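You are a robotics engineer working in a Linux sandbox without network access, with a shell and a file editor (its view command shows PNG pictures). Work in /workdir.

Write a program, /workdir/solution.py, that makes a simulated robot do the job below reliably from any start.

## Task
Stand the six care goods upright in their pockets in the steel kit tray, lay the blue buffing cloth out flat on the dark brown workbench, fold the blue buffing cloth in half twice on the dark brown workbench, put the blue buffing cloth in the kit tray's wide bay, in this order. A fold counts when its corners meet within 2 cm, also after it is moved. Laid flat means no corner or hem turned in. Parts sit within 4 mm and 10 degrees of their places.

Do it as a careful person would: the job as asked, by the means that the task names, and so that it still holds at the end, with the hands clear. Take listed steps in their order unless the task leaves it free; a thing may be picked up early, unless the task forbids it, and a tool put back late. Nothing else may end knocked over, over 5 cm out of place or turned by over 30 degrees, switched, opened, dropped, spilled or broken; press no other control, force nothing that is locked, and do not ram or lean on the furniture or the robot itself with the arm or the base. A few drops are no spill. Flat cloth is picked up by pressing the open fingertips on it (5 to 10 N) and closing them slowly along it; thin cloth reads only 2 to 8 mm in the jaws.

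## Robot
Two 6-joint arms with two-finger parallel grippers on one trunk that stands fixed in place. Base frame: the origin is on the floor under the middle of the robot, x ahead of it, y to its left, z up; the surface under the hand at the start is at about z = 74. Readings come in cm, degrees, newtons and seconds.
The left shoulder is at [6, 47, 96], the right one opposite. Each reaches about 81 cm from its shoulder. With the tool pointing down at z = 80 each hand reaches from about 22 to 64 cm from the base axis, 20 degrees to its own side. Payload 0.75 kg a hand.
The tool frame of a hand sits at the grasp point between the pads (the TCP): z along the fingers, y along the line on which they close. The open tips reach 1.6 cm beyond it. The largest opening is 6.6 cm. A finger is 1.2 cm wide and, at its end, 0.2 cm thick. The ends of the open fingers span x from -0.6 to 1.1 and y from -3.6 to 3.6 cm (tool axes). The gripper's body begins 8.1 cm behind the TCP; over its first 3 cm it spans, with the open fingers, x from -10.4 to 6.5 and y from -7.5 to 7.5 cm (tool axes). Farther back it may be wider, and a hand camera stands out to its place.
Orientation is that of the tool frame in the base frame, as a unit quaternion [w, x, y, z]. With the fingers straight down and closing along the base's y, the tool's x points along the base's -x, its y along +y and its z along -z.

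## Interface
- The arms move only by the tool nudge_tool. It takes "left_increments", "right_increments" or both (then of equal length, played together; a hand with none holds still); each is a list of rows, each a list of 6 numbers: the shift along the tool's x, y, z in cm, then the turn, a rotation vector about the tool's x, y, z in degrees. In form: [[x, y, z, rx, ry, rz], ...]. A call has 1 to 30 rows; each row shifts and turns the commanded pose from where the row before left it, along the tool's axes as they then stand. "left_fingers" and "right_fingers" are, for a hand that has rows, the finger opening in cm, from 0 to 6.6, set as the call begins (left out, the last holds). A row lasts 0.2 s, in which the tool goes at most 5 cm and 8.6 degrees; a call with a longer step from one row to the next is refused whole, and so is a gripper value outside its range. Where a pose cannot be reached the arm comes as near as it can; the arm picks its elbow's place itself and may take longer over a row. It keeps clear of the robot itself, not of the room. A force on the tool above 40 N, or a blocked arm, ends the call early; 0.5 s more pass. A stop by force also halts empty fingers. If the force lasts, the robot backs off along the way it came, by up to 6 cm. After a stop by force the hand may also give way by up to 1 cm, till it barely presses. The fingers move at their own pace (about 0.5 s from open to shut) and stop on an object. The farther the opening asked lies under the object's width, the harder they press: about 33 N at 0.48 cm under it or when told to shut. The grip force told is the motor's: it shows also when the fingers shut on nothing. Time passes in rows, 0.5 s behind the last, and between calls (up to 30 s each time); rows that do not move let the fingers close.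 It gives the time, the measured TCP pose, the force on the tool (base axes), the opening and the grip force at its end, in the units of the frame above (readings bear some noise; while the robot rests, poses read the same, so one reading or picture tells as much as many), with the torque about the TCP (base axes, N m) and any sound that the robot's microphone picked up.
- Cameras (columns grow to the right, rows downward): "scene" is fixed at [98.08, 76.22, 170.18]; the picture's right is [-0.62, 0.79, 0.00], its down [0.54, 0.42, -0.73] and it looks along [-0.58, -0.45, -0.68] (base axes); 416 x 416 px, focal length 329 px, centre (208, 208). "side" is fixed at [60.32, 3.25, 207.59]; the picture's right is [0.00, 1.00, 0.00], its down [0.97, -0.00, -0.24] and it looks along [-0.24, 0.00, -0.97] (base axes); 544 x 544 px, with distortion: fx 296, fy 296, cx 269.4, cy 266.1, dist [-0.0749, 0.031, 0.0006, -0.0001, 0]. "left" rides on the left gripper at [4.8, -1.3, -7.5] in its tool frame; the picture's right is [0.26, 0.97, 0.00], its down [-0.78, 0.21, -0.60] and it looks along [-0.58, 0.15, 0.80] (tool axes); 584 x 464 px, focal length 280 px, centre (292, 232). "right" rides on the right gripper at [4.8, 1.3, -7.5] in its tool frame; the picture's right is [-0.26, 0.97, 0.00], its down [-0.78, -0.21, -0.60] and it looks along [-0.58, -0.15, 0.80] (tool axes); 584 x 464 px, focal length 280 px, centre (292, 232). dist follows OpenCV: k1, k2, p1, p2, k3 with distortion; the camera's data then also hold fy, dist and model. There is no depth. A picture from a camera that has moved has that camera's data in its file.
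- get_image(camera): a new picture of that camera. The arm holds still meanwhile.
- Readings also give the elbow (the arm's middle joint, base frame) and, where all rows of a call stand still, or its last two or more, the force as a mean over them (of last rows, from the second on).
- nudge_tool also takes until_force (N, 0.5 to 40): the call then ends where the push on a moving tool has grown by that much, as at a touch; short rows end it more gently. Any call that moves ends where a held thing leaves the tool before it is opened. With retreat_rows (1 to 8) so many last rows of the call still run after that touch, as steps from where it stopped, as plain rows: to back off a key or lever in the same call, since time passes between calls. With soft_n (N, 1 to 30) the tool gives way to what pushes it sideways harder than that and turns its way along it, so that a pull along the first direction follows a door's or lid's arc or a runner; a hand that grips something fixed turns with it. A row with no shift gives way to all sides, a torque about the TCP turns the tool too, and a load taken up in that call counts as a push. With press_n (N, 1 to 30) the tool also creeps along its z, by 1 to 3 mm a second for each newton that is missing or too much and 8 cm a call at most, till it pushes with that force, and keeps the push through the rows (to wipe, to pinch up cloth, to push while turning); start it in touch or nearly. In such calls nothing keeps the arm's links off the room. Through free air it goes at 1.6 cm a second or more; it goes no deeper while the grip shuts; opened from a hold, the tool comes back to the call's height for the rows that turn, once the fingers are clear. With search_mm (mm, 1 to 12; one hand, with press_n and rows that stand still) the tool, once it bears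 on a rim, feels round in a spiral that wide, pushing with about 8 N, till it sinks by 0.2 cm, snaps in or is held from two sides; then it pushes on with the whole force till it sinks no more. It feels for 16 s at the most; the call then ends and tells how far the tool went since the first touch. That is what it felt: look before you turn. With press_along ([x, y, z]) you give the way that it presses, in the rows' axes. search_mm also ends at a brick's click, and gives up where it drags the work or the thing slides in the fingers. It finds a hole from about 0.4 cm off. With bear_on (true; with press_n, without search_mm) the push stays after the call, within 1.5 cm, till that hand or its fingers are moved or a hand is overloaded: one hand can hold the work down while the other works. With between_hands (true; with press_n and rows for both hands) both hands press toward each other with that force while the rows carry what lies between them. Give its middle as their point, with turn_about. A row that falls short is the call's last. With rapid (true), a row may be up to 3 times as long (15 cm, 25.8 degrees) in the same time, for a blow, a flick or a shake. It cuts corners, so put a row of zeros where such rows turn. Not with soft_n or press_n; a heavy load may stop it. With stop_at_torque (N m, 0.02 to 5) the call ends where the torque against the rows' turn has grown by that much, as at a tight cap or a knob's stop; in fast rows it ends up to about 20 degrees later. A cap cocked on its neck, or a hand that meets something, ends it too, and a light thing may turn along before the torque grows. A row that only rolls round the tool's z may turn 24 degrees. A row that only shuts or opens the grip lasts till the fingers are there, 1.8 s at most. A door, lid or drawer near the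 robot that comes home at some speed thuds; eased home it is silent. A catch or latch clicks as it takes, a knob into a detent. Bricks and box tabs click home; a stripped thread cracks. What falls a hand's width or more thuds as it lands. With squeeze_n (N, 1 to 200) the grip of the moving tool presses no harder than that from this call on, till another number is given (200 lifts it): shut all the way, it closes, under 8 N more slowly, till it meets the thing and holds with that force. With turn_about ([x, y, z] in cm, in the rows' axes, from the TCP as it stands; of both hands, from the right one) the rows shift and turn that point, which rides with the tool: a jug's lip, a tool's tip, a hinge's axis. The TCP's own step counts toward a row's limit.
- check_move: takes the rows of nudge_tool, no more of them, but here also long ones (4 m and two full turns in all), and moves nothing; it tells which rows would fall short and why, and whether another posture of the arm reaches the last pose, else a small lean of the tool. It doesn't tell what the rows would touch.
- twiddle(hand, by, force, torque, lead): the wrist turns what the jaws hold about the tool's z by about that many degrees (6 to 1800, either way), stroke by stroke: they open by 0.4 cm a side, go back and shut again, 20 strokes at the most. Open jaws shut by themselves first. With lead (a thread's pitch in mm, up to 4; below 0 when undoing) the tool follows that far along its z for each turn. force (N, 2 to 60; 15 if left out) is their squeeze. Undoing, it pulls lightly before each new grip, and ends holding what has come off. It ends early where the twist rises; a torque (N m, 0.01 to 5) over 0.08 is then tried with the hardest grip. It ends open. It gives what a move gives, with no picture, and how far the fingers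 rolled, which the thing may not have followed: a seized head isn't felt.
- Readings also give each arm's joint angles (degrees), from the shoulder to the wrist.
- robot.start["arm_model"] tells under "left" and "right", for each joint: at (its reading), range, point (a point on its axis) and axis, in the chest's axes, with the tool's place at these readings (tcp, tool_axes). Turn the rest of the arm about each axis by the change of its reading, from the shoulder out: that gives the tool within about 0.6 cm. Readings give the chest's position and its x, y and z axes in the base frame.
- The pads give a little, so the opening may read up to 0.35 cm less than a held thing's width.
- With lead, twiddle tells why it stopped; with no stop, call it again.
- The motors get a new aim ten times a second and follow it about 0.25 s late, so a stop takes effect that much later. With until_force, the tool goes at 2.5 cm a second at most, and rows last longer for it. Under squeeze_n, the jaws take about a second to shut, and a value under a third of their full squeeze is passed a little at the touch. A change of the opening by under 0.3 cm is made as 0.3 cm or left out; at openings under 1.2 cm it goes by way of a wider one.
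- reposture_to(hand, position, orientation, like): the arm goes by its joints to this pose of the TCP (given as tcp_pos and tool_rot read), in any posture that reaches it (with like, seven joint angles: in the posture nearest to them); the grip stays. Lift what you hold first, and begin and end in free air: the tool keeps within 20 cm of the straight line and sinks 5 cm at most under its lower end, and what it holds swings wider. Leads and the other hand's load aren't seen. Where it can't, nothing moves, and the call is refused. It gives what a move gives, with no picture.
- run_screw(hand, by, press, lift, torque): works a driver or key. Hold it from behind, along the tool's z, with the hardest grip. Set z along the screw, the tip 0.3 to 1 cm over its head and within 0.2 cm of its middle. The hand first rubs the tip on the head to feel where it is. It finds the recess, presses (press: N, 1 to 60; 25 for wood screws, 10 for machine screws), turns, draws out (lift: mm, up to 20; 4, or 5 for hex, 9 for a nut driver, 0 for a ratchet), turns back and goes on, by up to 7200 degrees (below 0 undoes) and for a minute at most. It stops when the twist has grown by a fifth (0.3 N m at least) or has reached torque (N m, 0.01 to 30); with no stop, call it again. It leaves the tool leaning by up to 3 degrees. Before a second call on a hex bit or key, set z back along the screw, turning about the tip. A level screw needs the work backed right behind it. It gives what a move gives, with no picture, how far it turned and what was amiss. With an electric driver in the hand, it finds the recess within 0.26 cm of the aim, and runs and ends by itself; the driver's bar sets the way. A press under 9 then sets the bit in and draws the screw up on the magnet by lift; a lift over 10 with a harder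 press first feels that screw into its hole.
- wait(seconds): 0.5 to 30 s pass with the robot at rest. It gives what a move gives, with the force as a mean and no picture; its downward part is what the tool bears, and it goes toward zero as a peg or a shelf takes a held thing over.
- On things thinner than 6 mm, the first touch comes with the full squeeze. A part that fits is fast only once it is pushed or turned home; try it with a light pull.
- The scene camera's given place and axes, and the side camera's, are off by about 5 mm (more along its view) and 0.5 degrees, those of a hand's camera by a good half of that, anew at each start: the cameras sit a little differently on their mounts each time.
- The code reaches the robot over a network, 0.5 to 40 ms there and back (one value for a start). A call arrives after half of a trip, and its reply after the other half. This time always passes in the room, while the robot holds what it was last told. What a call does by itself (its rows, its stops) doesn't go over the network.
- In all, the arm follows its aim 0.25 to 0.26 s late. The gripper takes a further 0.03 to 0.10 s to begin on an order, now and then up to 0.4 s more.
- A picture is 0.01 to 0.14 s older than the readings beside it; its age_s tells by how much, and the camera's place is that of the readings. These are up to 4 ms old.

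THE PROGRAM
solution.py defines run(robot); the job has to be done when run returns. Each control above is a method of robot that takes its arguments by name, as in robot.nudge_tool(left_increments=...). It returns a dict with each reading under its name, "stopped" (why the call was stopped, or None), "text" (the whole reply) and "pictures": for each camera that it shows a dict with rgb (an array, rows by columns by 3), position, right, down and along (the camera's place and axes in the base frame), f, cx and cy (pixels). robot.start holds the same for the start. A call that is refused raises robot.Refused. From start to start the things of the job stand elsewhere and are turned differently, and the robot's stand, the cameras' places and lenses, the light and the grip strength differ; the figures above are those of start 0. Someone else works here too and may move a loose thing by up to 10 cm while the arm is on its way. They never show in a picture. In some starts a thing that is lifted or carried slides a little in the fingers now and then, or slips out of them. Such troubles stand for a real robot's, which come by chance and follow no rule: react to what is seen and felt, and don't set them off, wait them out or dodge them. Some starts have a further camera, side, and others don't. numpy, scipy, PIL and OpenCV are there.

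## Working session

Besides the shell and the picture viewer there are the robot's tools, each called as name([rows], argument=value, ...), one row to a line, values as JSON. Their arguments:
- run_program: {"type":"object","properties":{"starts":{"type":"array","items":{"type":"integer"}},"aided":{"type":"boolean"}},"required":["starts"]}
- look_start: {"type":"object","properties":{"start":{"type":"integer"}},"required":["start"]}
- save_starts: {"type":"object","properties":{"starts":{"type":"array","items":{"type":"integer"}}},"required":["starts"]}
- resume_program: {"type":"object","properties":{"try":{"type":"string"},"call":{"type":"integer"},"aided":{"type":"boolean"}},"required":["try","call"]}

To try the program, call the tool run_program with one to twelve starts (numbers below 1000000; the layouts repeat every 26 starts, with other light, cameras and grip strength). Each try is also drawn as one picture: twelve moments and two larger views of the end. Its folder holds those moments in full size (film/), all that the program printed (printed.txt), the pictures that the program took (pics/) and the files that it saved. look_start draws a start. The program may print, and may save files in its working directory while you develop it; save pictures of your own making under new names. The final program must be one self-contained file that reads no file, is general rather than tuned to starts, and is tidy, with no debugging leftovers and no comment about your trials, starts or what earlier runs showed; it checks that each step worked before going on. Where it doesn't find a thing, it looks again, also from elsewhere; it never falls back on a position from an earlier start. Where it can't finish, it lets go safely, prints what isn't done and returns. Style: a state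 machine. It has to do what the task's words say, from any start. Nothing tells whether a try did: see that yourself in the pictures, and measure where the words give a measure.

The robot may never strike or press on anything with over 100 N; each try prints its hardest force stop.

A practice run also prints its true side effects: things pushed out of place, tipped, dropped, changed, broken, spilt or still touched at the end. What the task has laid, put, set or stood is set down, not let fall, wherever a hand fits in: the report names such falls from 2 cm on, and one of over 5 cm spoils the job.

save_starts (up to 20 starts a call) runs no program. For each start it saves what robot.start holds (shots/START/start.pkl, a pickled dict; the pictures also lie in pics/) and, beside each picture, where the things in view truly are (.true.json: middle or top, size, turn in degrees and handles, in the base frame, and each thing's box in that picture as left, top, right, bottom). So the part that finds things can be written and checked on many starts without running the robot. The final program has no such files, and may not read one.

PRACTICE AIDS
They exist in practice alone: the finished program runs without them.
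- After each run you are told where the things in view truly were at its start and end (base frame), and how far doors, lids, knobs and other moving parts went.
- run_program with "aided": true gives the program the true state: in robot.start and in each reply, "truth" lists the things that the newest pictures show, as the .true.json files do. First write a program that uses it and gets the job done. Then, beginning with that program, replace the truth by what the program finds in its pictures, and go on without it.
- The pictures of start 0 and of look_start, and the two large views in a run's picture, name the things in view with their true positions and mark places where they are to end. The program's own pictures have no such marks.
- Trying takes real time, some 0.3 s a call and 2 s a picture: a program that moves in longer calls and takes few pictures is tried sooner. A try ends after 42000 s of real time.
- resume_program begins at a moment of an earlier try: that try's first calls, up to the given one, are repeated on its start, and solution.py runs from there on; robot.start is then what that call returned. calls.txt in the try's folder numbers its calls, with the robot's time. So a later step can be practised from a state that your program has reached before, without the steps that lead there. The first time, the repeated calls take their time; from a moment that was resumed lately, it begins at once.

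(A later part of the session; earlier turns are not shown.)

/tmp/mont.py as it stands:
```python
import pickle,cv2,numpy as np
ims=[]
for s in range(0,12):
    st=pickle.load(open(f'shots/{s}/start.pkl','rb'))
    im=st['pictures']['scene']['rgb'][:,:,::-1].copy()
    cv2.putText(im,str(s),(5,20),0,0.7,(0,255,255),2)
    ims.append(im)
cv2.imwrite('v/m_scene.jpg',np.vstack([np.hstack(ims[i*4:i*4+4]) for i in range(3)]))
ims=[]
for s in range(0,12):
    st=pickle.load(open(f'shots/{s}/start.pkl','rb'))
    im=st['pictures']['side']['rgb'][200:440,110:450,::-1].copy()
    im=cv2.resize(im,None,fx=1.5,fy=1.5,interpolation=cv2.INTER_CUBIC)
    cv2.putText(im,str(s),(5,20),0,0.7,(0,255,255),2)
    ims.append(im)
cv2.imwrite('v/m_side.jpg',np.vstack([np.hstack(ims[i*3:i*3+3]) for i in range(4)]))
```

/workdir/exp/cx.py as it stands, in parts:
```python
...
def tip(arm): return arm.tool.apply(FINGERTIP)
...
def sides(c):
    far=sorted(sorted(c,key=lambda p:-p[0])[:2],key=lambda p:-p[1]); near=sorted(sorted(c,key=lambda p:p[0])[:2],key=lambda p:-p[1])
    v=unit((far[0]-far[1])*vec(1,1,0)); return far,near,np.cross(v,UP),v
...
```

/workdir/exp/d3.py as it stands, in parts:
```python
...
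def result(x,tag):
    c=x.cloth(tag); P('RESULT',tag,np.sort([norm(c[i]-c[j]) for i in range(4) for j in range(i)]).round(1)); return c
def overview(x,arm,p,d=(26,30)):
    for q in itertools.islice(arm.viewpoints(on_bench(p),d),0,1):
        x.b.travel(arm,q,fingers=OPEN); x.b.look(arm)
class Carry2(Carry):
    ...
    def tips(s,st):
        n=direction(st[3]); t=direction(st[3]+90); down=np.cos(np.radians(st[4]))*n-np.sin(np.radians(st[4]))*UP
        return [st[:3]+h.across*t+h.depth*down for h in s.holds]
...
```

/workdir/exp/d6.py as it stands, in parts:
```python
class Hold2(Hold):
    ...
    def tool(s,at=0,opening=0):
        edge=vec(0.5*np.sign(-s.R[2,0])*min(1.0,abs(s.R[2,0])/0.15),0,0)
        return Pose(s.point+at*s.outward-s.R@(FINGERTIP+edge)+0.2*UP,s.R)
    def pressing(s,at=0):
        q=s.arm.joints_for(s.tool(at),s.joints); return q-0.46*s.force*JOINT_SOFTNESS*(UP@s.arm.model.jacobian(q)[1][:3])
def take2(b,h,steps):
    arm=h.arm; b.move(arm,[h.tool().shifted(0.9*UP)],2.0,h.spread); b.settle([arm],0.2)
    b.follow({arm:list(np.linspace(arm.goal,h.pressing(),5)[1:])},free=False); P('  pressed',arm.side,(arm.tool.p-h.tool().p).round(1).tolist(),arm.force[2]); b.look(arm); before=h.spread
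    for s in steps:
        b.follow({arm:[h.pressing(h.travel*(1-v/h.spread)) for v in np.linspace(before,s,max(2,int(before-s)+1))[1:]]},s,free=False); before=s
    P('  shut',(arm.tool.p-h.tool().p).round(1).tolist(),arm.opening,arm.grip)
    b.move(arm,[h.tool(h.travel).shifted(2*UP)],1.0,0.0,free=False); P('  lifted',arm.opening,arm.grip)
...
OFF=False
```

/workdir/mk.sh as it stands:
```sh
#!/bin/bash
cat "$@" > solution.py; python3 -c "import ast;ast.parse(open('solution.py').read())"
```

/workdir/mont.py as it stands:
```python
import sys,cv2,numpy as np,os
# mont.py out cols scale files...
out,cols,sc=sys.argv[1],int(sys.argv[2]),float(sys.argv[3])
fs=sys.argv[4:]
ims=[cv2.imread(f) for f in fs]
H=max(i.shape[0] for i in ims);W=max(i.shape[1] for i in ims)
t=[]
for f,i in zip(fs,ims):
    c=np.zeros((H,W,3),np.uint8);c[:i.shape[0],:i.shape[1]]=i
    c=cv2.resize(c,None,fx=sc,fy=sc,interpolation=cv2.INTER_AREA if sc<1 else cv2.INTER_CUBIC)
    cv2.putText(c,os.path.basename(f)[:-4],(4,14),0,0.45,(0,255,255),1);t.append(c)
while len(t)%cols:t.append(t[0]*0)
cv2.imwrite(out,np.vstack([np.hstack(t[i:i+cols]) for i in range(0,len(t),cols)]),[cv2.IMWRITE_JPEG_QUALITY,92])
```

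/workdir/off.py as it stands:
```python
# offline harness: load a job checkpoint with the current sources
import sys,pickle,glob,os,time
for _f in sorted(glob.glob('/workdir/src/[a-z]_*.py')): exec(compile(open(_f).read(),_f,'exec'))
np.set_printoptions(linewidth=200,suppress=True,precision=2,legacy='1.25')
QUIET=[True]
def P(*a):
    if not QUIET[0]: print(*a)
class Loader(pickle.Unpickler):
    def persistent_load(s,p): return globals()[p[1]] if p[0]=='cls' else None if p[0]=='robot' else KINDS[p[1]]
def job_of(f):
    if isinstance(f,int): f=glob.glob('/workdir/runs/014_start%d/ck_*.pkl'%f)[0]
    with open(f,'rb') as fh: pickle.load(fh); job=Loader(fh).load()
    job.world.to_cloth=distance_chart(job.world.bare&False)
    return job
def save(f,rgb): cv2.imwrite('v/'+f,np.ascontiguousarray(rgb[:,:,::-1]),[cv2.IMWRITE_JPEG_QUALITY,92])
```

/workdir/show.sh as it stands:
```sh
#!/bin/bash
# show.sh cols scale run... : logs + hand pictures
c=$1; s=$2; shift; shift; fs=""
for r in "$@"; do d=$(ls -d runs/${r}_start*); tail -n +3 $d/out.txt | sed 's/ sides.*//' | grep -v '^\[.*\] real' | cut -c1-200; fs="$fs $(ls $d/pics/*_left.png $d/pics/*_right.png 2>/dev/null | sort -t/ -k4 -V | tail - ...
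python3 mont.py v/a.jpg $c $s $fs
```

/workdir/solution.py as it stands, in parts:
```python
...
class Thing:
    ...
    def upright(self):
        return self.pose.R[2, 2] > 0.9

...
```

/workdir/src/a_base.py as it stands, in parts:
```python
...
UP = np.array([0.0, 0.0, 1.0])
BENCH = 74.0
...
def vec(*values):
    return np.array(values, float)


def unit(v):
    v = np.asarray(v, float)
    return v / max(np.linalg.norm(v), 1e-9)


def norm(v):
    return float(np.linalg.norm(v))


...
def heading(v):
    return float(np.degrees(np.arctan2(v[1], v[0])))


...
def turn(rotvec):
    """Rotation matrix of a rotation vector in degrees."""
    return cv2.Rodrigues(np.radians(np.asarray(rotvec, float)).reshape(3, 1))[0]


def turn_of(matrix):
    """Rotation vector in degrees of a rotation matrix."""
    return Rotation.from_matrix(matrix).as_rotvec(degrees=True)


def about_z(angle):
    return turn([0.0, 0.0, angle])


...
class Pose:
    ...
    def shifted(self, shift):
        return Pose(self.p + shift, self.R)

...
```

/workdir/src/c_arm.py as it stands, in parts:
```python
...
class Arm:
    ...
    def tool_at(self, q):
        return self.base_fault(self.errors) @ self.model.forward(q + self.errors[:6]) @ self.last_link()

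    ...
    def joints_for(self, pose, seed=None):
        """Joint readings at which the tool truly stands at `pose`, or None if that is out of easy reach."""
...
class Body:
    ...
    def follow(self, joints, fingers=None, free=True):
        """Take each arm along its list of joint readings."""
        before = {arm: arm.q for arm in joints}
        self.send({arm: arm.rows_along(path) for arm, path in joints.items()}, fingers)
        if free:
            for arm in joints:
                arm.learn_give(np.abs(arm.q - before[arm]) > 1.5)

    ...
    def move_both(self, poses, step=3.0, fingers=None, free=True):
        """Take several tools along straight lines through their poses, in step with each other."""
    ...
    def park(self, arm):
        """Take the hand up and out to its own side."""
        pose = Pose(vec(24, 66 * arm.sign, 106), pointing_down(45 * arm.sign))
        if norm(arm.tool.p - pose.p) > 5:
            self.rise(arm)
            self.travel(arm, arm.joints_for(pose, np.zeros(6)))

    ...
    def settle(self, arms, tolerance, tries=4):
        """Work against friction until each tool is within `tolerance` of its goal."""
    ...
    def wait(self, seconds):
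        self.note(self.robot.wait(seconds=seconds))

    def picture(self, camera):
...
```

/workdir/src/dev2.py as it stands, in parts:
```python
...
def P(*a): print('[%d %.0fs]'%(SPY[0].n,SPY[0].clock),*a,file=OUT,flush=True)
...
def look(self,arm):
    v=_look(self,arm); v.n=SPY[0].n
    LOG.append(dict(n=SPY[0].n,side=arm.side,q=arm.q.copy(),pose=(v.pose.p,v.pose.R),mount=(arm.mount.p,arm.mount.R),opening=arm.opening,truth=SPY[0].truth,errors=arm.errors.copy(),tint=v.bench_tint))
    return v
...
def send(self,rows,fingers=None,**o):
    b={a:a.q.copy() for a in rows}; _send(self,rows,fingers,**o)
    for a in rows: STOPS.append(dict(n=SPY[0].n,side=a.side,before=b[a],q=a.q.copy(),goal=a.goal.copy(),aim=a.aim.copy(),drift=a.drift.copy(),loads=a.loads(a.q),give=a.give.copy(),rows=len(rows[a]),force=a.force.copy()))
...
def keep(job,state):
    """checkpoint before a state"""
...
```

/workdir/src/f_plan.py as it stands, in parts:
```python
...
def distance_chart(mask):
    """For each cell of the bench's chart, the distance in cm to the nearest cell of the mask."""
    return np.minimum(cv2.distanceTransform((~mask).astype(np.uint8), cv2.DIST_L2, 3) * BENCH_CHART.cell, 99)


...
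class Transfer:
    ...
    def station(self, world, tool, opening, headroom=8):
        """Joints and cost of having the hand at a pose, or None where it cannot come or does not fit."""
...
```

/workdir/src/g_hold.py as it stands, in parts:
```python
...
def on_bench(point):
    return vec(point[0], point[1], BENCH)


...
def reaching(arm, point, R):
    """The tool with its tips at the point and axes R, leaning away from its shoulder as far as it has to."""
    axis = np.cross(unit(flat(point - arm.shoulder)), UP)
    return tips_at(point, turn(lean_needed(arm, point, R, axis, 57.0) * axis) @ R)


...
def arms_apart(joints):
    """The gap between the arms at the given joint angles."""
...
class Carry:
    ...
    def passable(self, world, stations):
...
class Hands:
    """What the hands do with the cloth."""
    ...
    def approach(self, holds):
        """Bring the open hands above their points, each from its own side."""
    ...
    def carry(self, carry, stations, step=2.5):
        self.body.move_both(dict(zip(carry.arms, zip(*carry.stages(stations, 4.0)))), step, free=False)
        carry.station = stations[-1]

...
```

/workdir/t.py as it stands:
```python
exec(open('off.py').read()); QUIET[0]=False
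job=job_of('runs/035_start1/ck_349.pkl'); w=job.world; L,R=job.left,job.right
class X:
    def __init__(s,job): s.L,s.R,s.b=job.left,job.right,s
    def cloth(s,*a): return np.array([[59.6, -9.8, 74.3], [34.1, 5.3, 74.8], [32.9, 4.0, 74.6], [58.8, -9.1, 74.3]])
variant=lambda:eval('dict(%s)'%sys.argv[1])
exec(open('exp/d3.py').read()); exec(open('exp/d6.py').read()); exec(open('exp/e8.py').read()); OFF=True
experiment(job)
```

View /workdir/v/a.jpg

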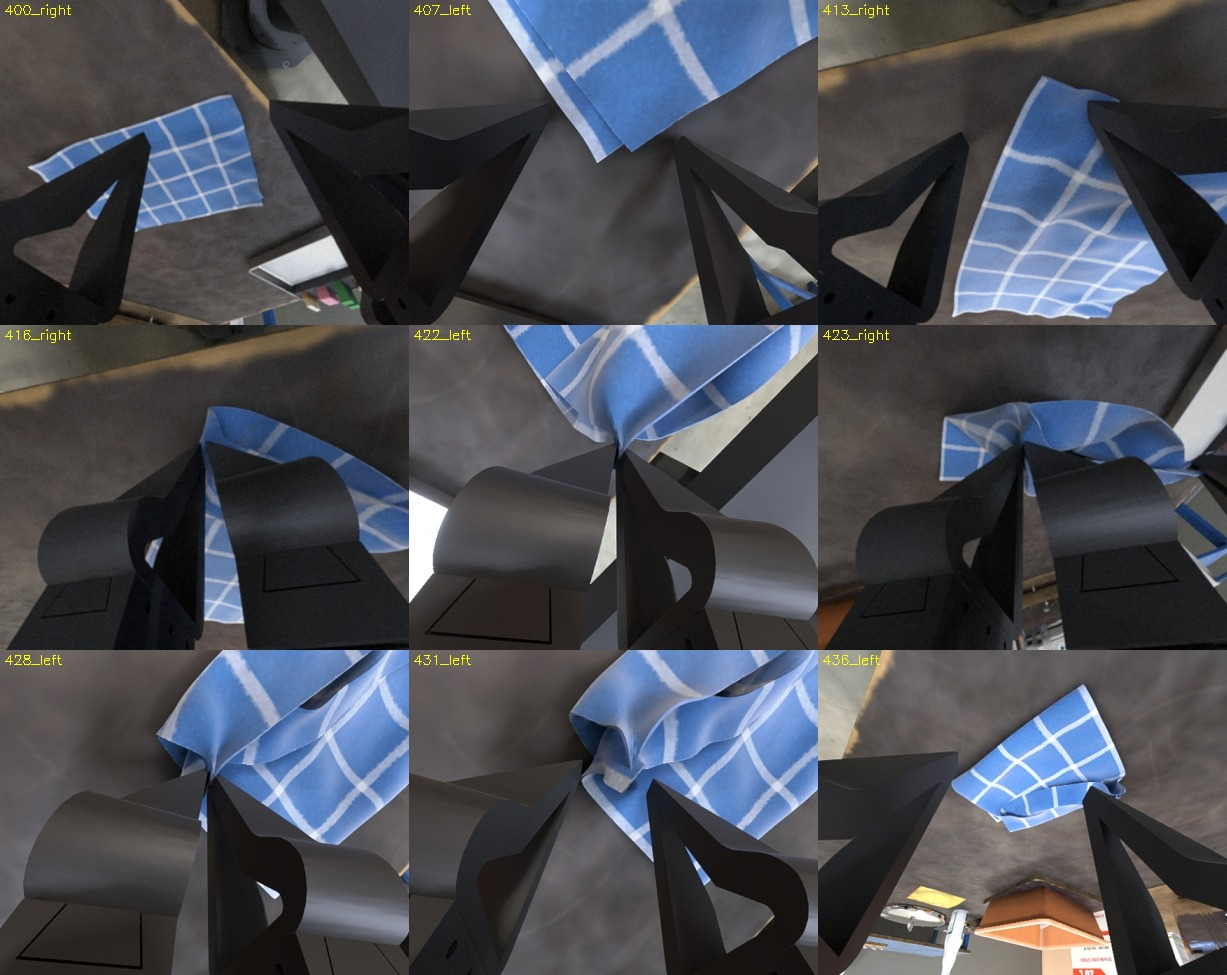

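```bash
cd /workdir; cat exp/d8.py exp/e6.py
```

```text
np.set_printoptions(legacy='1.25')
BASE='/workdir/runs/014_start1/ck_277.pkl'; CALL=345
def wide(b,h,o1=2.6,up=0.9,sq=200):
    a=h.arm; still={a:[[0.0]*6]}
    b.move(a,[h.tool().shifted(3*UP),h.tool().shifted(1.2*UP)],2.5,h.spread); b.settle([a],0.2)
    b.follow({a:list(np.linspace(a.goal,h.pressing(),5)[1:])},free=False); F=a.force[2]; before=a.tool.p-h.tool().p
    b.send(still,o1,squeeze_n=200); b.move(a,[h.tool().shifted(up*UP)],1.0,free=False); b.send(still,0.0,squeeze_n=sq)
    shut=a.opening; after=a.tool.p-h.tool().p
    b.move(a,[h.tool().shifted(3*UP)],1.0,0.0,free=False); P('PINCH',h.spread,h.force,'F',F,before.round(1),after.round(1),'shut',shut,'lifted',a.opening,a.grip)
def path(b,a,R0,points,step=2.5):
    b.move(a,[reaching(a,p,R0) for p in points],step,free=False)
def experiment(job):
    x=X(job); L,R=x.L,x.R; b=x.b; k=variant(); b.park(L)
    c=x.cloth('strip')+vec(0,0.3,0); A,B=on_bench((c[0]+c[1])/2),on_bench((c[2]+c[3])/2); v=unit(B-A); u=np.cross(v,UP)
    M=(A+B)/2-k.get('inset',6)*u+k.get('off',0)*v; h=Hold2(R,M,heading(u),None,0,k.get('o',6.6),k.get('F',6))
    b.rise(R,80); b.travel(R,R.joints_for(h.tool().shifted(5*UP),h.joints),79,h.spread)
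    wide(b,h,k.get('o1',2.6),k.get('up',0.9)); b.look(R)
    hang=k.get('hang',18.0); d=-v; S=M+k.get('from',6)*v
    path(b,R,h.upright,[M+10*UP,M+(hang+3)*UP,S+(hang+3)*UP]); b.wait(1.0); c=x.cloth('hang',('side','scene')); b.look(R)
    drop=k.get('drop',0); run=k.get('run',20); low=k.get('low',1.2)
    path(b,R,h.upright,[S+(hang-drop)*UP+0.7*d],1.5); x.cloth('touch',('scene',))
    path(b,R,h.upright,[S+f*run*d+((1-f)*(hang-drop)+f*low)*UP for f in (0.25,0.5,0.75,1)],1.8); result(x,'down')
    b.send({R:[[0.0]*6]},3.0,squeeze_n=200); E=S+run*d; path(b,R,h.upright,[E+4*UP+d,E+12*UP+2*d],1.5); c=result(x,'two'); P('ALONG',((c-c.mean(0))@v).round(1),'ACROSS',((c-c.mean(0))@u).round(1)); overview(x,R,E-9*d,(26,30,34)); keep(job,'quarter')
SURVEY=[(40,50,106,10,20),(42,20,106,-25,20),(40,8,108,-90,10),(34,8,108,-150,-15)]
RIGHT=[(40,-12,104,45,0),(36,-25,102,-40,-10),(48,-2,104,130,-10),(44,-4,100,30,30),(34,-18,106,-110,0),(46,-14,104,60,-25)]
def calibrate(body):
    for arm in body.arms: body.synchronise(arm)
    for arm in body.arms: body.park(arm)
    sc,T=max((search_tray(body.picture(c)) for c in body.fixed_cameras),key=lambda f:f[0])
    cal=Calibration(body.arms,T); P('tray',sc,cal.places[-1],true('steel')[0]['centre'],true('steel')[0]['yaw'])
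    arm=body.left
    views=[body.look(arm)]
    options=cal.viewpoints(arm,views[0])
    for k in range(6):
        gains=[cal.gain(arm,*o) for o in options]; q,_=options.pop(int(np.argmax(gains)))
        body.travel(arm,q); v=body.look(arm); views.append(v); pred=v.pose
        align_view(v,cal.tray); sh,info=fit_view(v,cal.tray); d=pred.twist_to(v.pose)
        ok=sh>0.6 and cal.add(arm,v,info)
        P(k,'share %.2f'%sh,ok,'chi %.1f'%cal.solve(),'miss',d)
    arm.mount=fit_mount(arm,views); P('mount',arm.given_mount.twist_to(arm.mount),'errors',arm.errors)
    total=0;count=0;things=[]
    for x,y,z,yaw,lean in SURVEY:
        q=arm.joints_for(Pose([x,y,z],pointing_down(yaw,lean)),np.zeros(6))
        if q is None: P('unreachable',x,y); continue
        body.travel(arm,q); v=body.look(arm)
        if np.ndim(total):
            pred=v.pose; n,info=fit_to_bench(v,total/np.maximum(count,1)); P('left on bench',n,pred.twist_to(v.pose)); v.pose=pred
        g,b=bench_grain(v); total=total+g; count=count+b
        for k in KINDS.values(): things+=spot(v,k,lambda p:20<p[0]<85 and -30<p[1]<75)
    grain=total/np.maximum(count,1); cv2.imwrite('grain.png',np.clip(128+grain*2000,0,255).astype(np.uint8))
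    things=distinct(things)
    for t in things: P(t.kind.name,round(t.score,2),t.middle,round(heading(t.pose.R[:,0])))
    body.park(arm)
    arm=body.right; views=[]
    for x,y,z,yaw,lean in RIGHT:
        q=arm.joints_for(Pose([x,y,z],pointing_down(yaw,lean)),np.zeros(6))
        if q is None: P('unreachable',x,y); continue
        body.travel(arm,q); v=body.look(arm); views.append(v); pred=v.pose
        n,info=fit_to_bench(v,grain); ok=n>=10 and cal.add(arm,v,info,False)
        P('right',n,ok,'chi %.1f'%cal.solve(),'miss',pred.twist_to(v.pose))
    arm.mount=fit_mount(arm,views); P('mount',arm.given_mount.twist_to(arm.mount),'errors',arm.errors)
    body.park(arm)
    P('tray',cal.places[-1])
    return cal,things
def run(robot):
    robot=Spy(robot); body=Body(robot); cal,things=calibrate(body); arm=body.left
    for t in things:
        if t.score<0.5: continue
        for yaw,lean,h in((0,0,9),(70,0,8),(-70,0,8),(0,30,7),(-25,45,7),(25,45,9)):
            R=pointing_down(yaw+heading(t.middle-arm.shoulder),lean); q=arm.joints_for(Pose(t.middle*vec(1,1,0)+vec(0,0,86)-R[:,2]*lean/10,R),np.zeros(6))
            if q is not None: body.travel(arm,q,84); body.look(arm)
    dump(tray=cal.places[-1],things=[(t.kind.name,t.pose.p,t.pose.R,t.score) for t in things])
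```

```bash
cd /workdir && for r in 059 060 061 062 063; do echo == $r; grep -E 'VARIANT|PINCH|RESULT two|ALONG|GATHER|TRIAL|diff' runs/${r}_start1/out.txt | cut -c1-170 | head -14; done; cat exp/e4.py | head -40
```

```text
== 059
[348 449s] VARIANT t=[(6,3.0,0.5,200),(6,3.0,0.5,6),(6,2.2,0.5,200),(6,2.2,0.5,6),(6,3.0,1.0,200)]
[363 466s] TRIAL 6 3.0 0.5 200 dz 0.20 | 3.01/0 [2.2, 2.0] [0.1, 0.0] | 0.29/33 [3.3, 2.1] [1.1, 0.0] | 0.29/33 [4.8, 3.2] [1.3, 0.0]
[379 479s] TRIAL 6 3.0 0.5 6 dz 0.15 | 3.04/2 [1.9, 1.5] [0.3, 0.1] | 0.43/3 [2.9, 1.5] [0.8, 0.0] | 0.42/3 [4.9, 3.0] [1.2, 0.0]
[395 500s] TRIAL 6 2.2 0.5 200 dz 0.21 | 2.11/3 [0.8, 1.6] [-0.2, 0.0] | 0.38/5 [1.7, 0.3] [-0.0, 0.1] | 0.38/4 [3.1, 1.3] [0.0, 0.1]
[411 514s] TRIAL 6 2.2 0.5 6 dz 0.20 | 2.11/4 [1.7, 2.3] [0.1, -0.0] | 1.25/4 [2.1, 2.6] [0.1, 0.1] | 1.04/6 [4.6, 3.7] [0.3, -0.0]
[427 527s] TRIAL 6 3.0 1.0 200 dz 0.63 | 2.83/2 [0.0, 1.8] [-0.2, 0.5] | 0.36/33 [1.5, -0.3] [-0.0, 0.6] | 0.36/33 [2.3, 0.9] [-0.0, 0.8]
== 060
[348 449s] VARIANT t=[(6,2.5,0.2,12),(6,2.5,1.0,12),(6,3.5,0.5,12),(6,1.6,0.5,12),(6,2.5,0.5,3)]
[363 466s] TRIAL 6 2.5 0.2 12 dz 0.07 | 2.39/2 [2.3, 1.9] [0.0, 0.0] | 1.13/11 [2.6, 1.9] [0.3, 0.0] | 1.13/11 [4.3, 2.5] [2.0, 0.5]
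[379 480s] TRIAL 6 2.5 1.0 12 dz 0.66 | 2.45/2 [1.9, 1.6] [0.0, 0.0] | 1.11/10 [1.7, 1.9] [0.0, 0.1] | 1.11/11 [1.8, 2.6] [0.1, 0.6]
[395 494s] TRIAL 6 3.5 0.5 12 dz 0.31 | 3.54/2 [1.0, 0.9] [-0.4, -0.0] | 0.31/11 [1.7, 0.2] [-0.8, -0.0] | 0.31/11 [2.7, 0.7] [-0.7, 0.1]
[406 504s] TRIAL 6 1.6 0.5 12 dz 0.31 | 1.62/3 [2.5, 1.1] [0.4, 0.0] slip
[422 517s] TRIAL 6 2.5 0.5 3 dz 0.29 | 2.53/0 [1.1, 1.1] [0.1, -0.2] | 1.18/2 [1.2, 0.8] [0.1, -0.2] | 0.36/13 [3.0, 2.0] [0.1, 0.4]
== 061
[348 449s] VARIANT inset=6
[357 463s] PINCH 6.6 6 F 5.5 [ 0.  -0.2 -0. ] [0.1 0.  0.7] shut 0.28 lifted 0.28 32.9
[370 476s] RESULT two [0.5 3.6 3.9 4.  4.6 5.1]
[370 476s] ALONG [-2.5 -1.4  1.7  2.2] ACROSS [ 1.9 -1.8  0.  -0.2]
== 062
[348 449s] VARIANT inset=7,o1=2.2,run=22
[357 464s] PINCH 6.6 6 F 10.1 [ 0.  -0.2 -0.1] [-0.   0.1  0.7] shut 0.29 lifted 0.29 33.0
[370 476s] RESULT two [0.4 2.2 2.3 2.5 2.6 3.7]
[370 476s] ALONG [-1.7  0.6  0.5  0.6] ACROSS [ 1.1 -1.9  0.6  0.2]
== 063
[348 449s] VARIANT inset=5,o1=3.0,up=1.1,run=18
[357 464s] PINCH 6.6 6 F 6.9 [-0.  -0.2 -0. ] [ 0. -0.  1.] shut 0.32 lifted 0.31 33.6
[370 477s] RESULT two [0.4 1.5 1.8 6.5 7.3 7.6]
[370 477s] ALONG [-4.5  1.2  1.5  1.8] ACROSS [ 2.9 -0.4 -1.3 -1.2]
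def run(robot):
    d=Dev(robot); rng=np.random.default_rng(1); st=robot.start
    chest=Pose(st['chest position'],np.array(st['chest axes']).T)
    K={h:Kinematics(st['arm_model'][h],chest) for h in('left','right')}
    H=('left','right');q={}
    for h,sg in zip(H,(1,-1)):
        d.repo(h,Pose([42,40*sg,105],pointing_down(0))); q[h]=K[h].inverse(d.cmd[h],np.array(d.last[h+'_joint angles'])[K[h].used])
    def goq(Q,tag,n=None):
        n=n or int(max(np.abs(Q[h]-q[h]).max() for h in H)/3)+1; kw={}
        for h in H:
            rows=[]
            for i in range(1,n+1):
                P=K[h].forward(q[h]+(Q[h]-q[h])*i/n); e=d.cmd[h].inverse()@P; rows.append([float(x) for x in list(e.p)+list(turn_of(e.R))]); d.cmd[h]=P
            kw[h+'_increments']=rows; q[h]=Q[h]
        d.last=robot.nudge_tool(**kw)
        for h in H: d.rec(h,tag)
    for it in range(14):
        Q={}
        for h,sg in zip(H,(1,-1)):
            while 1:
                p=vec(rng.uniform(32,68),sg*rng.uniform(22,55),rng.uniform(97,115))
                qq=K[h].inverse(Pose(p,pointing_down(rng.uniform(-40,40),rng.uniform(0,35),rng.uniform(-60,60))),q[h])
                if qq is not None and 15<qq[4]<115 and qq[2]>30 and abs(qq[3])<60 and np.abs(qq-q[h]).max()<70: break
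            Q[h]=qq
        goq(Q,'big',max(6,int(max(np.abs(Q[h]-q[h]).max() for h in H)/2.4)+1))
        s={h:rng.choice([-1.,1.],6) for h in H}
        for k in (1.0,1.0,1.0,0.5,0.2,0.2) if it%2 else (3.5,):
            goq({h:q[h]+k*s[h] for h in H},'small',3 if k>3 else 1)
        if it%2: goq(dict(q),'still',2)
    d.repo('right',Pose([40,-12,100],pointing_down(0)))
    d.repo('left',Pose([40,14,99],pointing_down(-90,50)));d.pic('left')
    d.repo('right',Pose([40,-12,100],pointing_down(90)));d.pic('left')
    d.go('right',d.cmd['right'],right_fingers=2);d.pic('left')
    d.save()
```

resume_program(try="035_start1", call=349, aided=true)

```text
start 1: the program ran to its end; ended at 527 s after 41 calls; force stops 0; side effects: none; picture: runs/067_start1/film.png
truly, at the start (base frame, cm): steel kit tray middle [37.1, 32.0, 75.4], turned -91.0 degrees; polish bottle middle [59.5, 35.2, 78.4], turned -171.0 degrees; wax jar middle [62.9, 8.6, 76.0], turned -174.0 degrees; buffing bar middle [72.6, 32.4, 77.1], turned -46.0 degrees; buffing bar middle [60.2, 19.6, 77.1], turned 83.0 degrees; scouring block middle [75.7, 38.5, 76.3], turned 22.0 degrees; hand brush middle [60.2, 27.6, 76.5], turned -128.0 degrees; blue buffing cloth middle [47.2, -7.3, 76.7], its own corners [[48.4, -13.6, 74.2], [57.3, -13.3, 74.1], [50.3, -12.5, 79.3], [38.9, 1.7, 74.1]], 17% lying open; dark brown workbench top [60.0, -30.5, 74.0], turned -90.0 degrees; kit tray's wide bay top [37.0, 28.5, 74.4], turned -91.0 degrees
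truly, at the end (base frame, cm): steel kit tray middle [37.2, 31.9, 75.4], turned -92.0 degrees; polish bottle middle [28.0, 41.8, 78.8], turned -169.0 degrees; wax jar middle [33.4, 41.6, 76.4], turned -125.0 degrees; buffing bar middle [38.8, 43.3, 77.5], turned -92.0 degrees; buffing bar middle [38.7, 39.5, 77.5], turned 89.0 degrees; scouring block middle [42.9, 41.4, 76.7], turned 88.0 degrees; hand brush middle [47.3, 41.2, 76.9], turned -92.0 degrees; blue buffing cloth middle [43.6, -9.7, 74.8], its own corners [[47.7, -0.9, 74.1], [45.5, 0.1, 74.8], [43.2, -1.3, 75.2], [47.0, -0.8, 74.3]], 22% lying open; dark brown workbench top [60.0, -30.5, 74.0], turned -90.0 degrees; kit tray's wide bay top [37.1, 28.4, 74.4], turned -92.0 degrees
```

```bash
cd /workdir && N=6 ./show.sh 3 0.7 067 | grep -E 'VARIANT|RESULT|ALONG|two open|Error|Trouble'
```

```text
[350 472s] VARIANT yaw=-90
[380 514s] RESULT down [0.7 1.5 1.5 1.7 1.8 2.2]
[384 515s] RESULT open [0.7 1.7 2.4 2.8 3.9 4.6]
[387 518s] two open 0.22 top 78.5 [[47.3, -1.2, 74.1], [45.1, -0.2, 74.8], [42.8, -1.6, 75.2], [46.6, -1.1, 74.3]]
[387 518s] RESULT two [0.7 1.8 2.5 2.7 3.9 4.6]
[387 518s] ALONG [ 1.  -1.4 -3.3  0.3] ACROSS [-0.4 -0.8  1.1 -0.3]
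```

View /workdir/v/a.jpg

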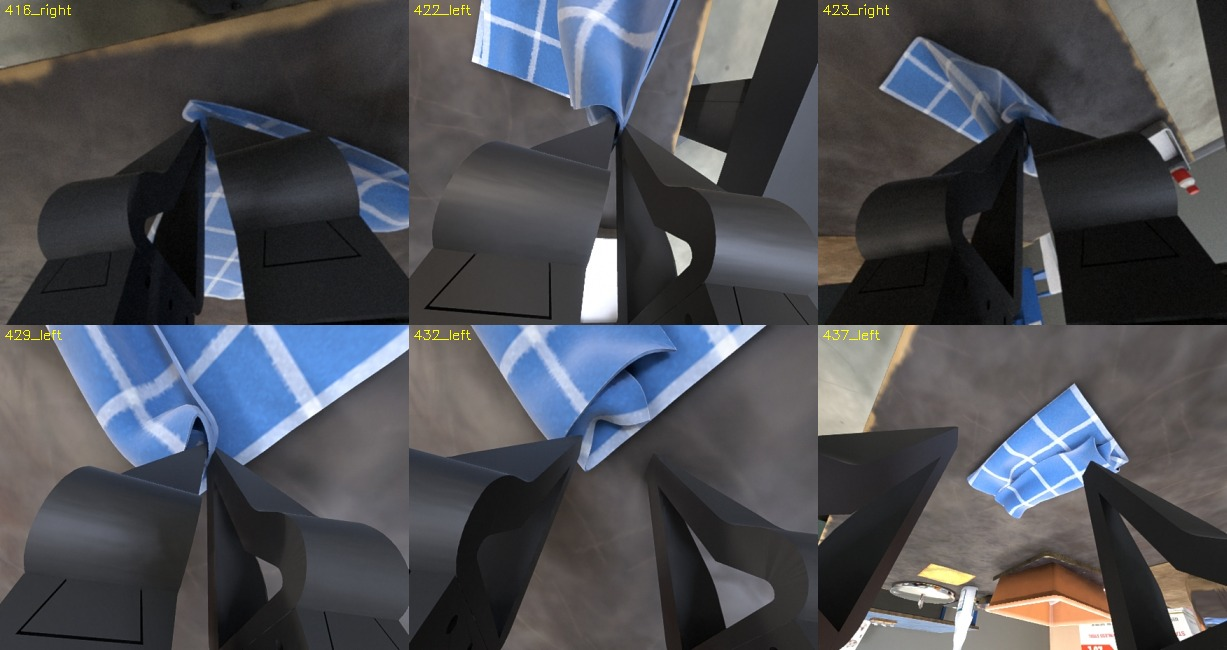

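```bash
cd /workdir && cat > exp/e9.py <<'EOF'
np.set_printoptions(legacy='1.25')
BASE='/workdir/runs/035_start1/ck_349.pkl'; CALL=349
class Carry4(Carry):
    """stations: middle xyz, turn, span"""
    def poses(s,st):
        return [reaching(h.arm,tip,about_z(st[3])@h.R) for h,tip in zip(s.holds,s.tips(st))]
def wide2(b,hs,o1=2.6,up=0.9,sq=200):
    arms=[h.arm for h in hs]; still={a:[[0.0]*6] for a in arms}
    b.move_both({h.arm:[h.tool().shifted(3*UP),h.tool().shifted(1.2*UP)] for h in hs},2.5,hs[0].spread); b.settle(arms,0.2)
    b.follow({h.arm:list(np.linspace(h.arm.goal,h.pressing(),5)[1:])for h in hs},free=False); P('  pressed',[(h.arm.force[2],(h.arm.tool.p-h.tool().p).round(1).tolist()) for h in hs])
    b.send(still,o1,squeeze_n=200); b.look(arms[0])
    if up: b.move_both({h.arm:[h.tool().shifted(up*UP)] for h in hs},1.0,free=False)
    b.send(still,0.0,squeeze_n=sq); shut=[a.opening for a in arms]
    b.move_both({h.arm:[h.tool().shifted(3*UP)] for h in hs},1.0,0.0,free=False); P('PINCH shut',shut,'lifted',[(a.opening,a.grip) for a in arms]); b.look(arms[0])
def experiment(job):
    x=X(job); L,R=x.L,x.R; b=x.b; w=job.world; w.to_cloth=distance_chart(w.bare&False); H=Hands(b); k=variant()
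    c=x.cloth('half')+vec(0,0.3,0); B,A=on_bench((c[0]+c[3])/2),on_bench((c[1]+c[2])/2); t=unit(B-A); n=np.cross(t,UP); M=(A+B)/2+k.get('off',0)*t; o=k.get('o',6.6); F=k.get('F',6)
    def leaning(arm,p,f,ti,away):
        h=Hold2(arm,p,heading(n)+f,None,0,o,F); h.R=turn(ti*np.cross(UP,away))@h.upright; h.lean=abs(ti); h.joints=arm.joints_for(h.tool(),np.zeros(6)); return h
    hs=[(c,h) for f in (0,180) for ti in (0,10,20,30) for h in [leaning(L,M+k.get('inset',2.2)*n,f,ti,-n)] for c in [h.cost(w)] if c<1e9]
    js=[(c,h) for f in (0,180) for ti in (0,10,20,30) for h in [leaning(R,M+k.get('spine',16.5)*n,f,ti,n)] for c in [h.cost(w)] if c<1e9]
    pairs=sorted([(a+g+max(4-ap,0),i,m,h,j) for i,(a,h) in enumerate(hs) for m,(g,j) in enumerate(js) for ap in [arms_apart({L:h.joints,R:j.joints})] if ap>1.5])
    hang,run,low,rot,sg=[k.get(*a) for a in (('hang',11.5),('run',15),('low',1.2),('rot',28),('sg',-1))]; d=sg*about_z(rot)@t; S=on_bench(vec(41,-3,0))-run/2*d
    for cost,_,_,h,j in pairs:
        C=Carry4([h,j]); sp=C.span+k.get('stretch',0); at=lambda p,z,r=rot:vec(*p[:2],BENCH+z,r,sp)
        st=[at(C.middle,8,0),at(C.middle,hang+4,0),at(S,hang+4)]; lay=[at(S+0.7*d,hang)]+[at(S+f*run*d,(1-f)*hang+f*low) for f in (0.25,0.5,0.75,1)]
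        if C.passable(w,st+lay): break
    else:
        P('none passable',len(pairs)); return
    P('plan',round(cost,1),h.lean,j.lean,h.joints.round(),j.joints.round())
    if OFF: return
    H.approach(C.holds); wide2(b,C.holds,k.get('o1',2.6),k.get('up',0.9),k.get('sq',200))
    H.carry(C,st); b.wait(1.0); result(x,'hang'); b.picture('scene'); b.look(L); P('openings',L.opening,R.opening)
    H.carry(C,lay,1.8); result(x,'down'); b.send({a:[[0.0]*6] for a in C.arms},3.0,squeeze_n=200)
    b.move_both({a:[a.tool_at(a.goal).shifted(3*UP+d),a.tool_at(a.goal).shifted(-4*a.tool.R[:,2]+7*UP+2*d)] for a in C.arms},1.5,free=False)
    c=result(x,'two'); P('ALONG',((c-c.mean(0))@d).round(1),'ACROSS',((c-c.mean(0))@np.cross(d,UP)).round(1)); b.park(R); overview(x,L,S+(run-6)*d,(26,30,34)); keep(job,'quarter')
EOF
sed -i 's#exp/e8.py#exp/e9.py#' t.py; ./mk.sh src/[a-h]_*.py src/dev2.py exp/cx.py exp/d3.py exp/d6.py exp/e9.py; for v in "sq=200" "sg=1"; do python3 t.py "$v" | tail -2; done; printf 'sq=200\nsq=10\nsq=200,sg=1\n' > variants.txt
```

```text
none passable 0
none passable 0
```

```bash
cd /workdir && sed -i 's/^    hang,run,low,rot,sg=/    P([(h.lean,round(c,1),h.joints.round()) for c,h in hs+js],[round(arms_apart({L:h.joints,R:j.joints}),1) for _,h in hs for _,j in js])\n&/' exp/e9.py && python3 t.py "sq=200" | tail -3
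```

```text
[(0, 1.2, array([ 44.,  38.,  94.,  -6.,  49., 164.])), (10, 1.4, array([ 43.,  35., 103.,   0.,  35., 158.])), (20, 1.9, array([ 41.,  32., 111.,  15.,  21., 143.])), (30, 2.2, array([ 39.,  31., 119.,  69.,  12.,  87.])), (0, 0.0, array([ 45.,  39.,  92.,  -5.,  50., -16.])), (10, 0.2, array([ 43.,  35., 101.,   1.,  36., -22.])), (20, 1.0, array([ 41.,  32., 110.,  15.,  22., -37.])), (30, 2.2, array([ 39.,  31., 117.,  64.,  13., -87.]))] []
none passable 0
```

```bash
cd /workdir && cat > exp/f1.py <<'EOF'
np.set_printoptions(legacy='1.25')
BASE='/workdir/runs/035_start1/ck_349.pkl'; CALL=349
class Carry3(Carry):
    """stations: first tip xyz, turn of the pair, fin yaw, share of the side lean"""
    def poses(s,st):
        f=st[5]/100; Z=about_z(st[3])
        return [reaching(h.arm,st[:3]+Z@h.offset,Z@turn(f*h.side)@about_z(st[4]*h.yaw)@turn(f*turn_of(h.upright@h.R.T))@h.R) for h in s.holds]
    def stages(self, stations, step):
        fine = [stations[0] if self.station is None else self.station]
        for end in stations:
            change = np.abs(end - fine[-1])
            fine += list(np.linspace(fine[-1], end, int(max(norm(change[:3]), change[3:5].max() / 4) / step) + 2)[1:])
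        return [self.poses(station) for station in fine[1:]]
def experiment(job):
    x=X(job); L,R=x.L,x.R; b=x.b; w=job.world; w.to_cloth=distance_chart(w.bare&False); H=Hands(b); k=variant()
    c=x.cloth('half')+vec(0,0.3,0); B,A=on_bench((c[0]+c[3])/2),on_bench((c[1]+c[2])/2); t=unit(B-A); n=np.cross(t,UP); S=vec(25.05,-12.19,74); d=unit(-t-n); e=unit(n-t); D=k.get('D',1.6); A=A+vec(0,0.2,0)
    hs=[(c,h) for f in (0,180) for ti in (0,15,25) for h in [Hold2(L,A-D*d,heading(d)+f,None,ti,6.6,5)] for c in [h.cost(w)] if c<1e9]
    js=[(c+abs(y)/10,h) for f in (0,180) for y in (0,-12,12) for ti in (0,15,25) for h in [Hold2(R,S-k.get('E',1.8)*e,heading(e)+f+y,None,ti,6.6,5)] for c in [h.cost(w)] if c<1e9]
    pairs=sorted([(a+g+max(4-ap,0),i,m,h,j) for i,(a,h) in enumerate(hs) for m,(g,j) in enumerate(js) for ap in [arms_apart({L:h.joints,R:j.joints})] if ap>1.5])
    length=k.get('length',27.6); half=14.6; G=A-D*d; rot=k.get('rot',28); t2=about_z(rot)@t; n2=about_z(rot)@n; E=vec(*k.get('at',(30,6)),BENCH); Y=k.get('yaw',45); Y2=k.get('end',30); brush=k.get('brush',2.0)
    at=lambda a,z,y=Y:vec(*(E+a*t2+z*UP),rot,y,100)
    for cost,_,_,h,j in pairs:
        h.offset=vec(0,0,0); j.offset=j.point-h.point-k.get('slack',0.3)*n
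        h.yaw,j.yaw=1,-k.get('mirror',1); h.side=k.get('side',15)*np.cross(n,UP); j.side=-h.side
        C=Carry3([h,j]); st=[vec(*(G+6*UP+t),0,Y/3,50),vec(*(G+2*t+20*UP),rot/2,Y,100),at(2,length+2.5),at(-2,length+2.5),at(1.5+brush,length-1.5),at(half+2+brush,length-half-1)]
        if C.passable(w,st+[at(8,8),at(1,1.5,Y2)]): break
    else:
        P('none passable',len(pairs)); return
    P('plan',round(cost,1),h.lean,j.lean,h.joints.round(),j.joints.round())
    if OFF: return
    H.approach(C.holds); take2(b,h,(0.0,)); take2(b,j,(0,))
    H.carry(C,st[:4]); b.wait(1.0); x.cloth('hang',('side','scene')); b.look(L)
    H.carry(C,st[4:],2.0); c=x.cloth('half way',('side','scene'))+vec(0,0.3,0); b.look(L); b.look(R)
    B=on_bench((c[0]+c[3])/2); goal=B+k.get('short',1.5)*t2+k.get('inw',1.2)*n2; start=C.station[:3]; low=k.get('low',1.2); bulge=k.get('bulge',0.5); way=[]
    for f in np.linspace(0,1,7)[1:]:
        a=f*(1-bulge)+bulge*np.sin(f*np.pi/2); z=(1-f)*(1-bulge)+bulge*np.cos(f*np.pi/2)
        way.append(vec(*(start+a*(goal-start))[:2],BENCH+low+z*(start[2]-BENCH-low),rot,Y+f*(Y2-Y),100))
    H.carry(C,way,1.8); b.settle(C.arms,0.3,2); P('  tips',tip(L).round(1),'goal',goal.round(1)); result(x,'down'); b.look(L)
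    b.send({a:[[0.0]*6] for a in C.arms},4.5); result(x,'open'); b.look(L)
    b.move_both({a:[a.tool_at(a.goal).shifted(-3*a.tool.R[:,2]),a.tool_at(a.goal).shifted(-6*a.tool.R[:,2]+5*UP)] for a in C.arms},1.5,free=False)
    c=result(x,'two'); P('ALONG',((c-goal)@t2).round(1),'ACROSS',((c-goal)@n2).round(1)); b.park(R); overview(x,L,goal+7*t2+9*n2,(26,30,34)); keep(job,'quarter')
EOF
sed -i 's#exp/e9.py#exp/f1.py#' t.py; ./mk.sh src/[a-h]_*.py src/dev2.py exp/cx.py exp/d3.py exp/d6.py exp/f1.py; for v in "yaw=45" "yaw=75" "yaw=45,side=25"; do python3 t.py "$v" | tail -2; done; printf 'yaw=45\nyaw=75\n' > variants.txt
```

```text
   no joints left [34.81  3.62 86.14] None
plan 6.2 25 0 [ 54.  38.  99.  21.  20. -40.] [ 60.  34. 103.  -5.  45.  56.]
   no joints left [34.46  3.82 81.44] None
plan 6.2 25 0 [ 54.  38.  99.  21.  20. -40.] [ 60.  34. 103.  -5.  45.  56.]
   no joints left [34.88  3.77 86.08] None
plan 6.2 25 0 [ 54.  38.  99.  21.  20. -40.] [ 60.  34. 103.  -5.  45.  56.]
```

resume_program(try="035_start1", call=349, aided=true)

```text
start 1: the program ran to its end; ended at 522 s after 38 calls; force stops 0; side effects: none; picture: runs/068_start1/film.png
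truly, at the start (base frame, cm): steel kit tray middle [37.1, 32.0, 75.4], turned -91.0 degrees; polish bottle middle [59.5, 35.2, 78.4], turned -171.0 degrees; wax jar middle [62.9, 8.6, 76.0], turned -174.0 degrees; buffing bar middle [72.6, 32.4, 77.1], turned -46.0 degrees; buffing bar middle [60.2, 19.6, 77.1], turned 83.0 degrees; scouring block middle [75.7, 38.5, 76.3], turned 22.0 degrees; hand brush middle [60.2, 27.6, 76.5], turned -128.0 degrees; blue buffing cloth middle [47.2, -7.3, 76.7], its own corners [[48.4, -13.6, 74.2], [57.3, -13.3, 74.1], [50.3, -12.5, 79.3], [38.9, 1.7, 74.1]], 17% lying open; dark brown workbench top [60.0, -30.5, 74.0], turned -90.0 degrees; kit tray's wide bay top [37.0, 28.5, 74.4], turned -91.0 degrees
truly, at the end (base frame, cm): steel kit tray middle [37.2, 31.9, 75.4], turned -92.0 degrees; polish bottle middle [28.0, 41.8, 78.8], turned -169.0 degrees; wax jar middle [33.4, 41.6, 76.4], turned -125.0 degrees; buffing bar middle [38.8, 43.3, 77.5], turned -92.0 degrees; buffing bar middle [38.7, 39.5, 77.5], turned 89.0 degrees; scouring block middle [42.9, 41.4, 76.7], turned 88.0 degrees; hand brush middle [47.3, 41.2, 76.9], turned -92.0 degrees; blue buffing cloth middle [38.6, -6.3, 75.1], its own corners [[28.1, 3.0, 74.1], [31.7, 1.7, 74.3], [31.7, -0.2, 74.2], [34.7, -2.1, 74.1]], 28% lying open; dark brown workbench top [60.0, -30.5, 74.0], turned -90.0 degrees; kit tray's wide bay top [37.1, 28.4, 74.4], turned -92.0 degrees
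```

```bash
cd /workdir && cat > look.sh <<'EOF'
#!/bin/bash
# look.sh run n cols scale : key log lines + last n pictures of all cameras but side
d=$(ls -d runs/${1}_start*); grep -E "${G:-VARIANT|RESULT|ALONG| open [0-9]|Error|Trouble|Slip|STOPPED|lifted|PINCH}" $d/out.txt | sed 's/ sides.*//' | cut -c1-170
python3 mont.py v/a.jpg ${3:-3} ${4:-0.6} $(ls $d/pics/*.png | grep -v side | sort -t/ -k4 -V | tail -${2:-6})
EOF
chmod +x look.sh; ./look.sh 068 8 4 0.6
```

```text
[350 472s] VARIANT yaw=45
[351 472s] half open 0.5 top 75.5 [[59.6, -9.8, 74.3], [34.1, 5.3, 74.8], [32.9, 4.0, 74.6], [58.8, -9.1, 74.3]]
[359 487s]   lifted 0.17 33.1
[364 497s]   lifted 0.27 8.4
[368 503s] hang open 0.13 top 105.1 [[28.6, 4.4, 76.1], [26.8, 5.7, 104.8], [27.2, 5.6, 104.5], [30.1, 1.9, 77.5]]
[372 507s] half way open 0.35 top 87.2 [[28.5, 3.0, 74.1], [47.3, 5.4, 87.1], [47.7, 5.3, 86.8], [34.8, -1.1, 74.1]]
[378 512s] down open 0.27 top 78.7 [[27.9, 2.7, 74.1], [32.2, 0.3, 76.0], [32.6, 0.1, 75.8], [34.5, -2.1, 74.1]]
[378 512s] RESULT down [0.5 3.4 3.8 5.3 5.6 8.2]
[381 514s] open open 0.28 top 77.8 [[27.7, 2.7, 74.1], [31.3, 1.4, 74.3], [31.3, -0.5, 74.2], [34.3, -2.4, 74.1]]
[381 514s] RESULT open [1.9 3.6 3.8 4.8 4.8 8.3]
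[384 516s] two open 0.28 top 77.6 [[27.7, 2.7, 74.1], [31.3, 1.4, 74.3], [31.3, -0.5, 74.2], [34.3, -2.4, 74.1]]
[384 516s] RESULT two [1.9 3.6 3.8 4.8 4.8 8.3]
[384 516s] ALONG [-5.5 -1.9 -1.8  1.2] ACROSS [-2.6 -1.3  0.6  2.4]
```

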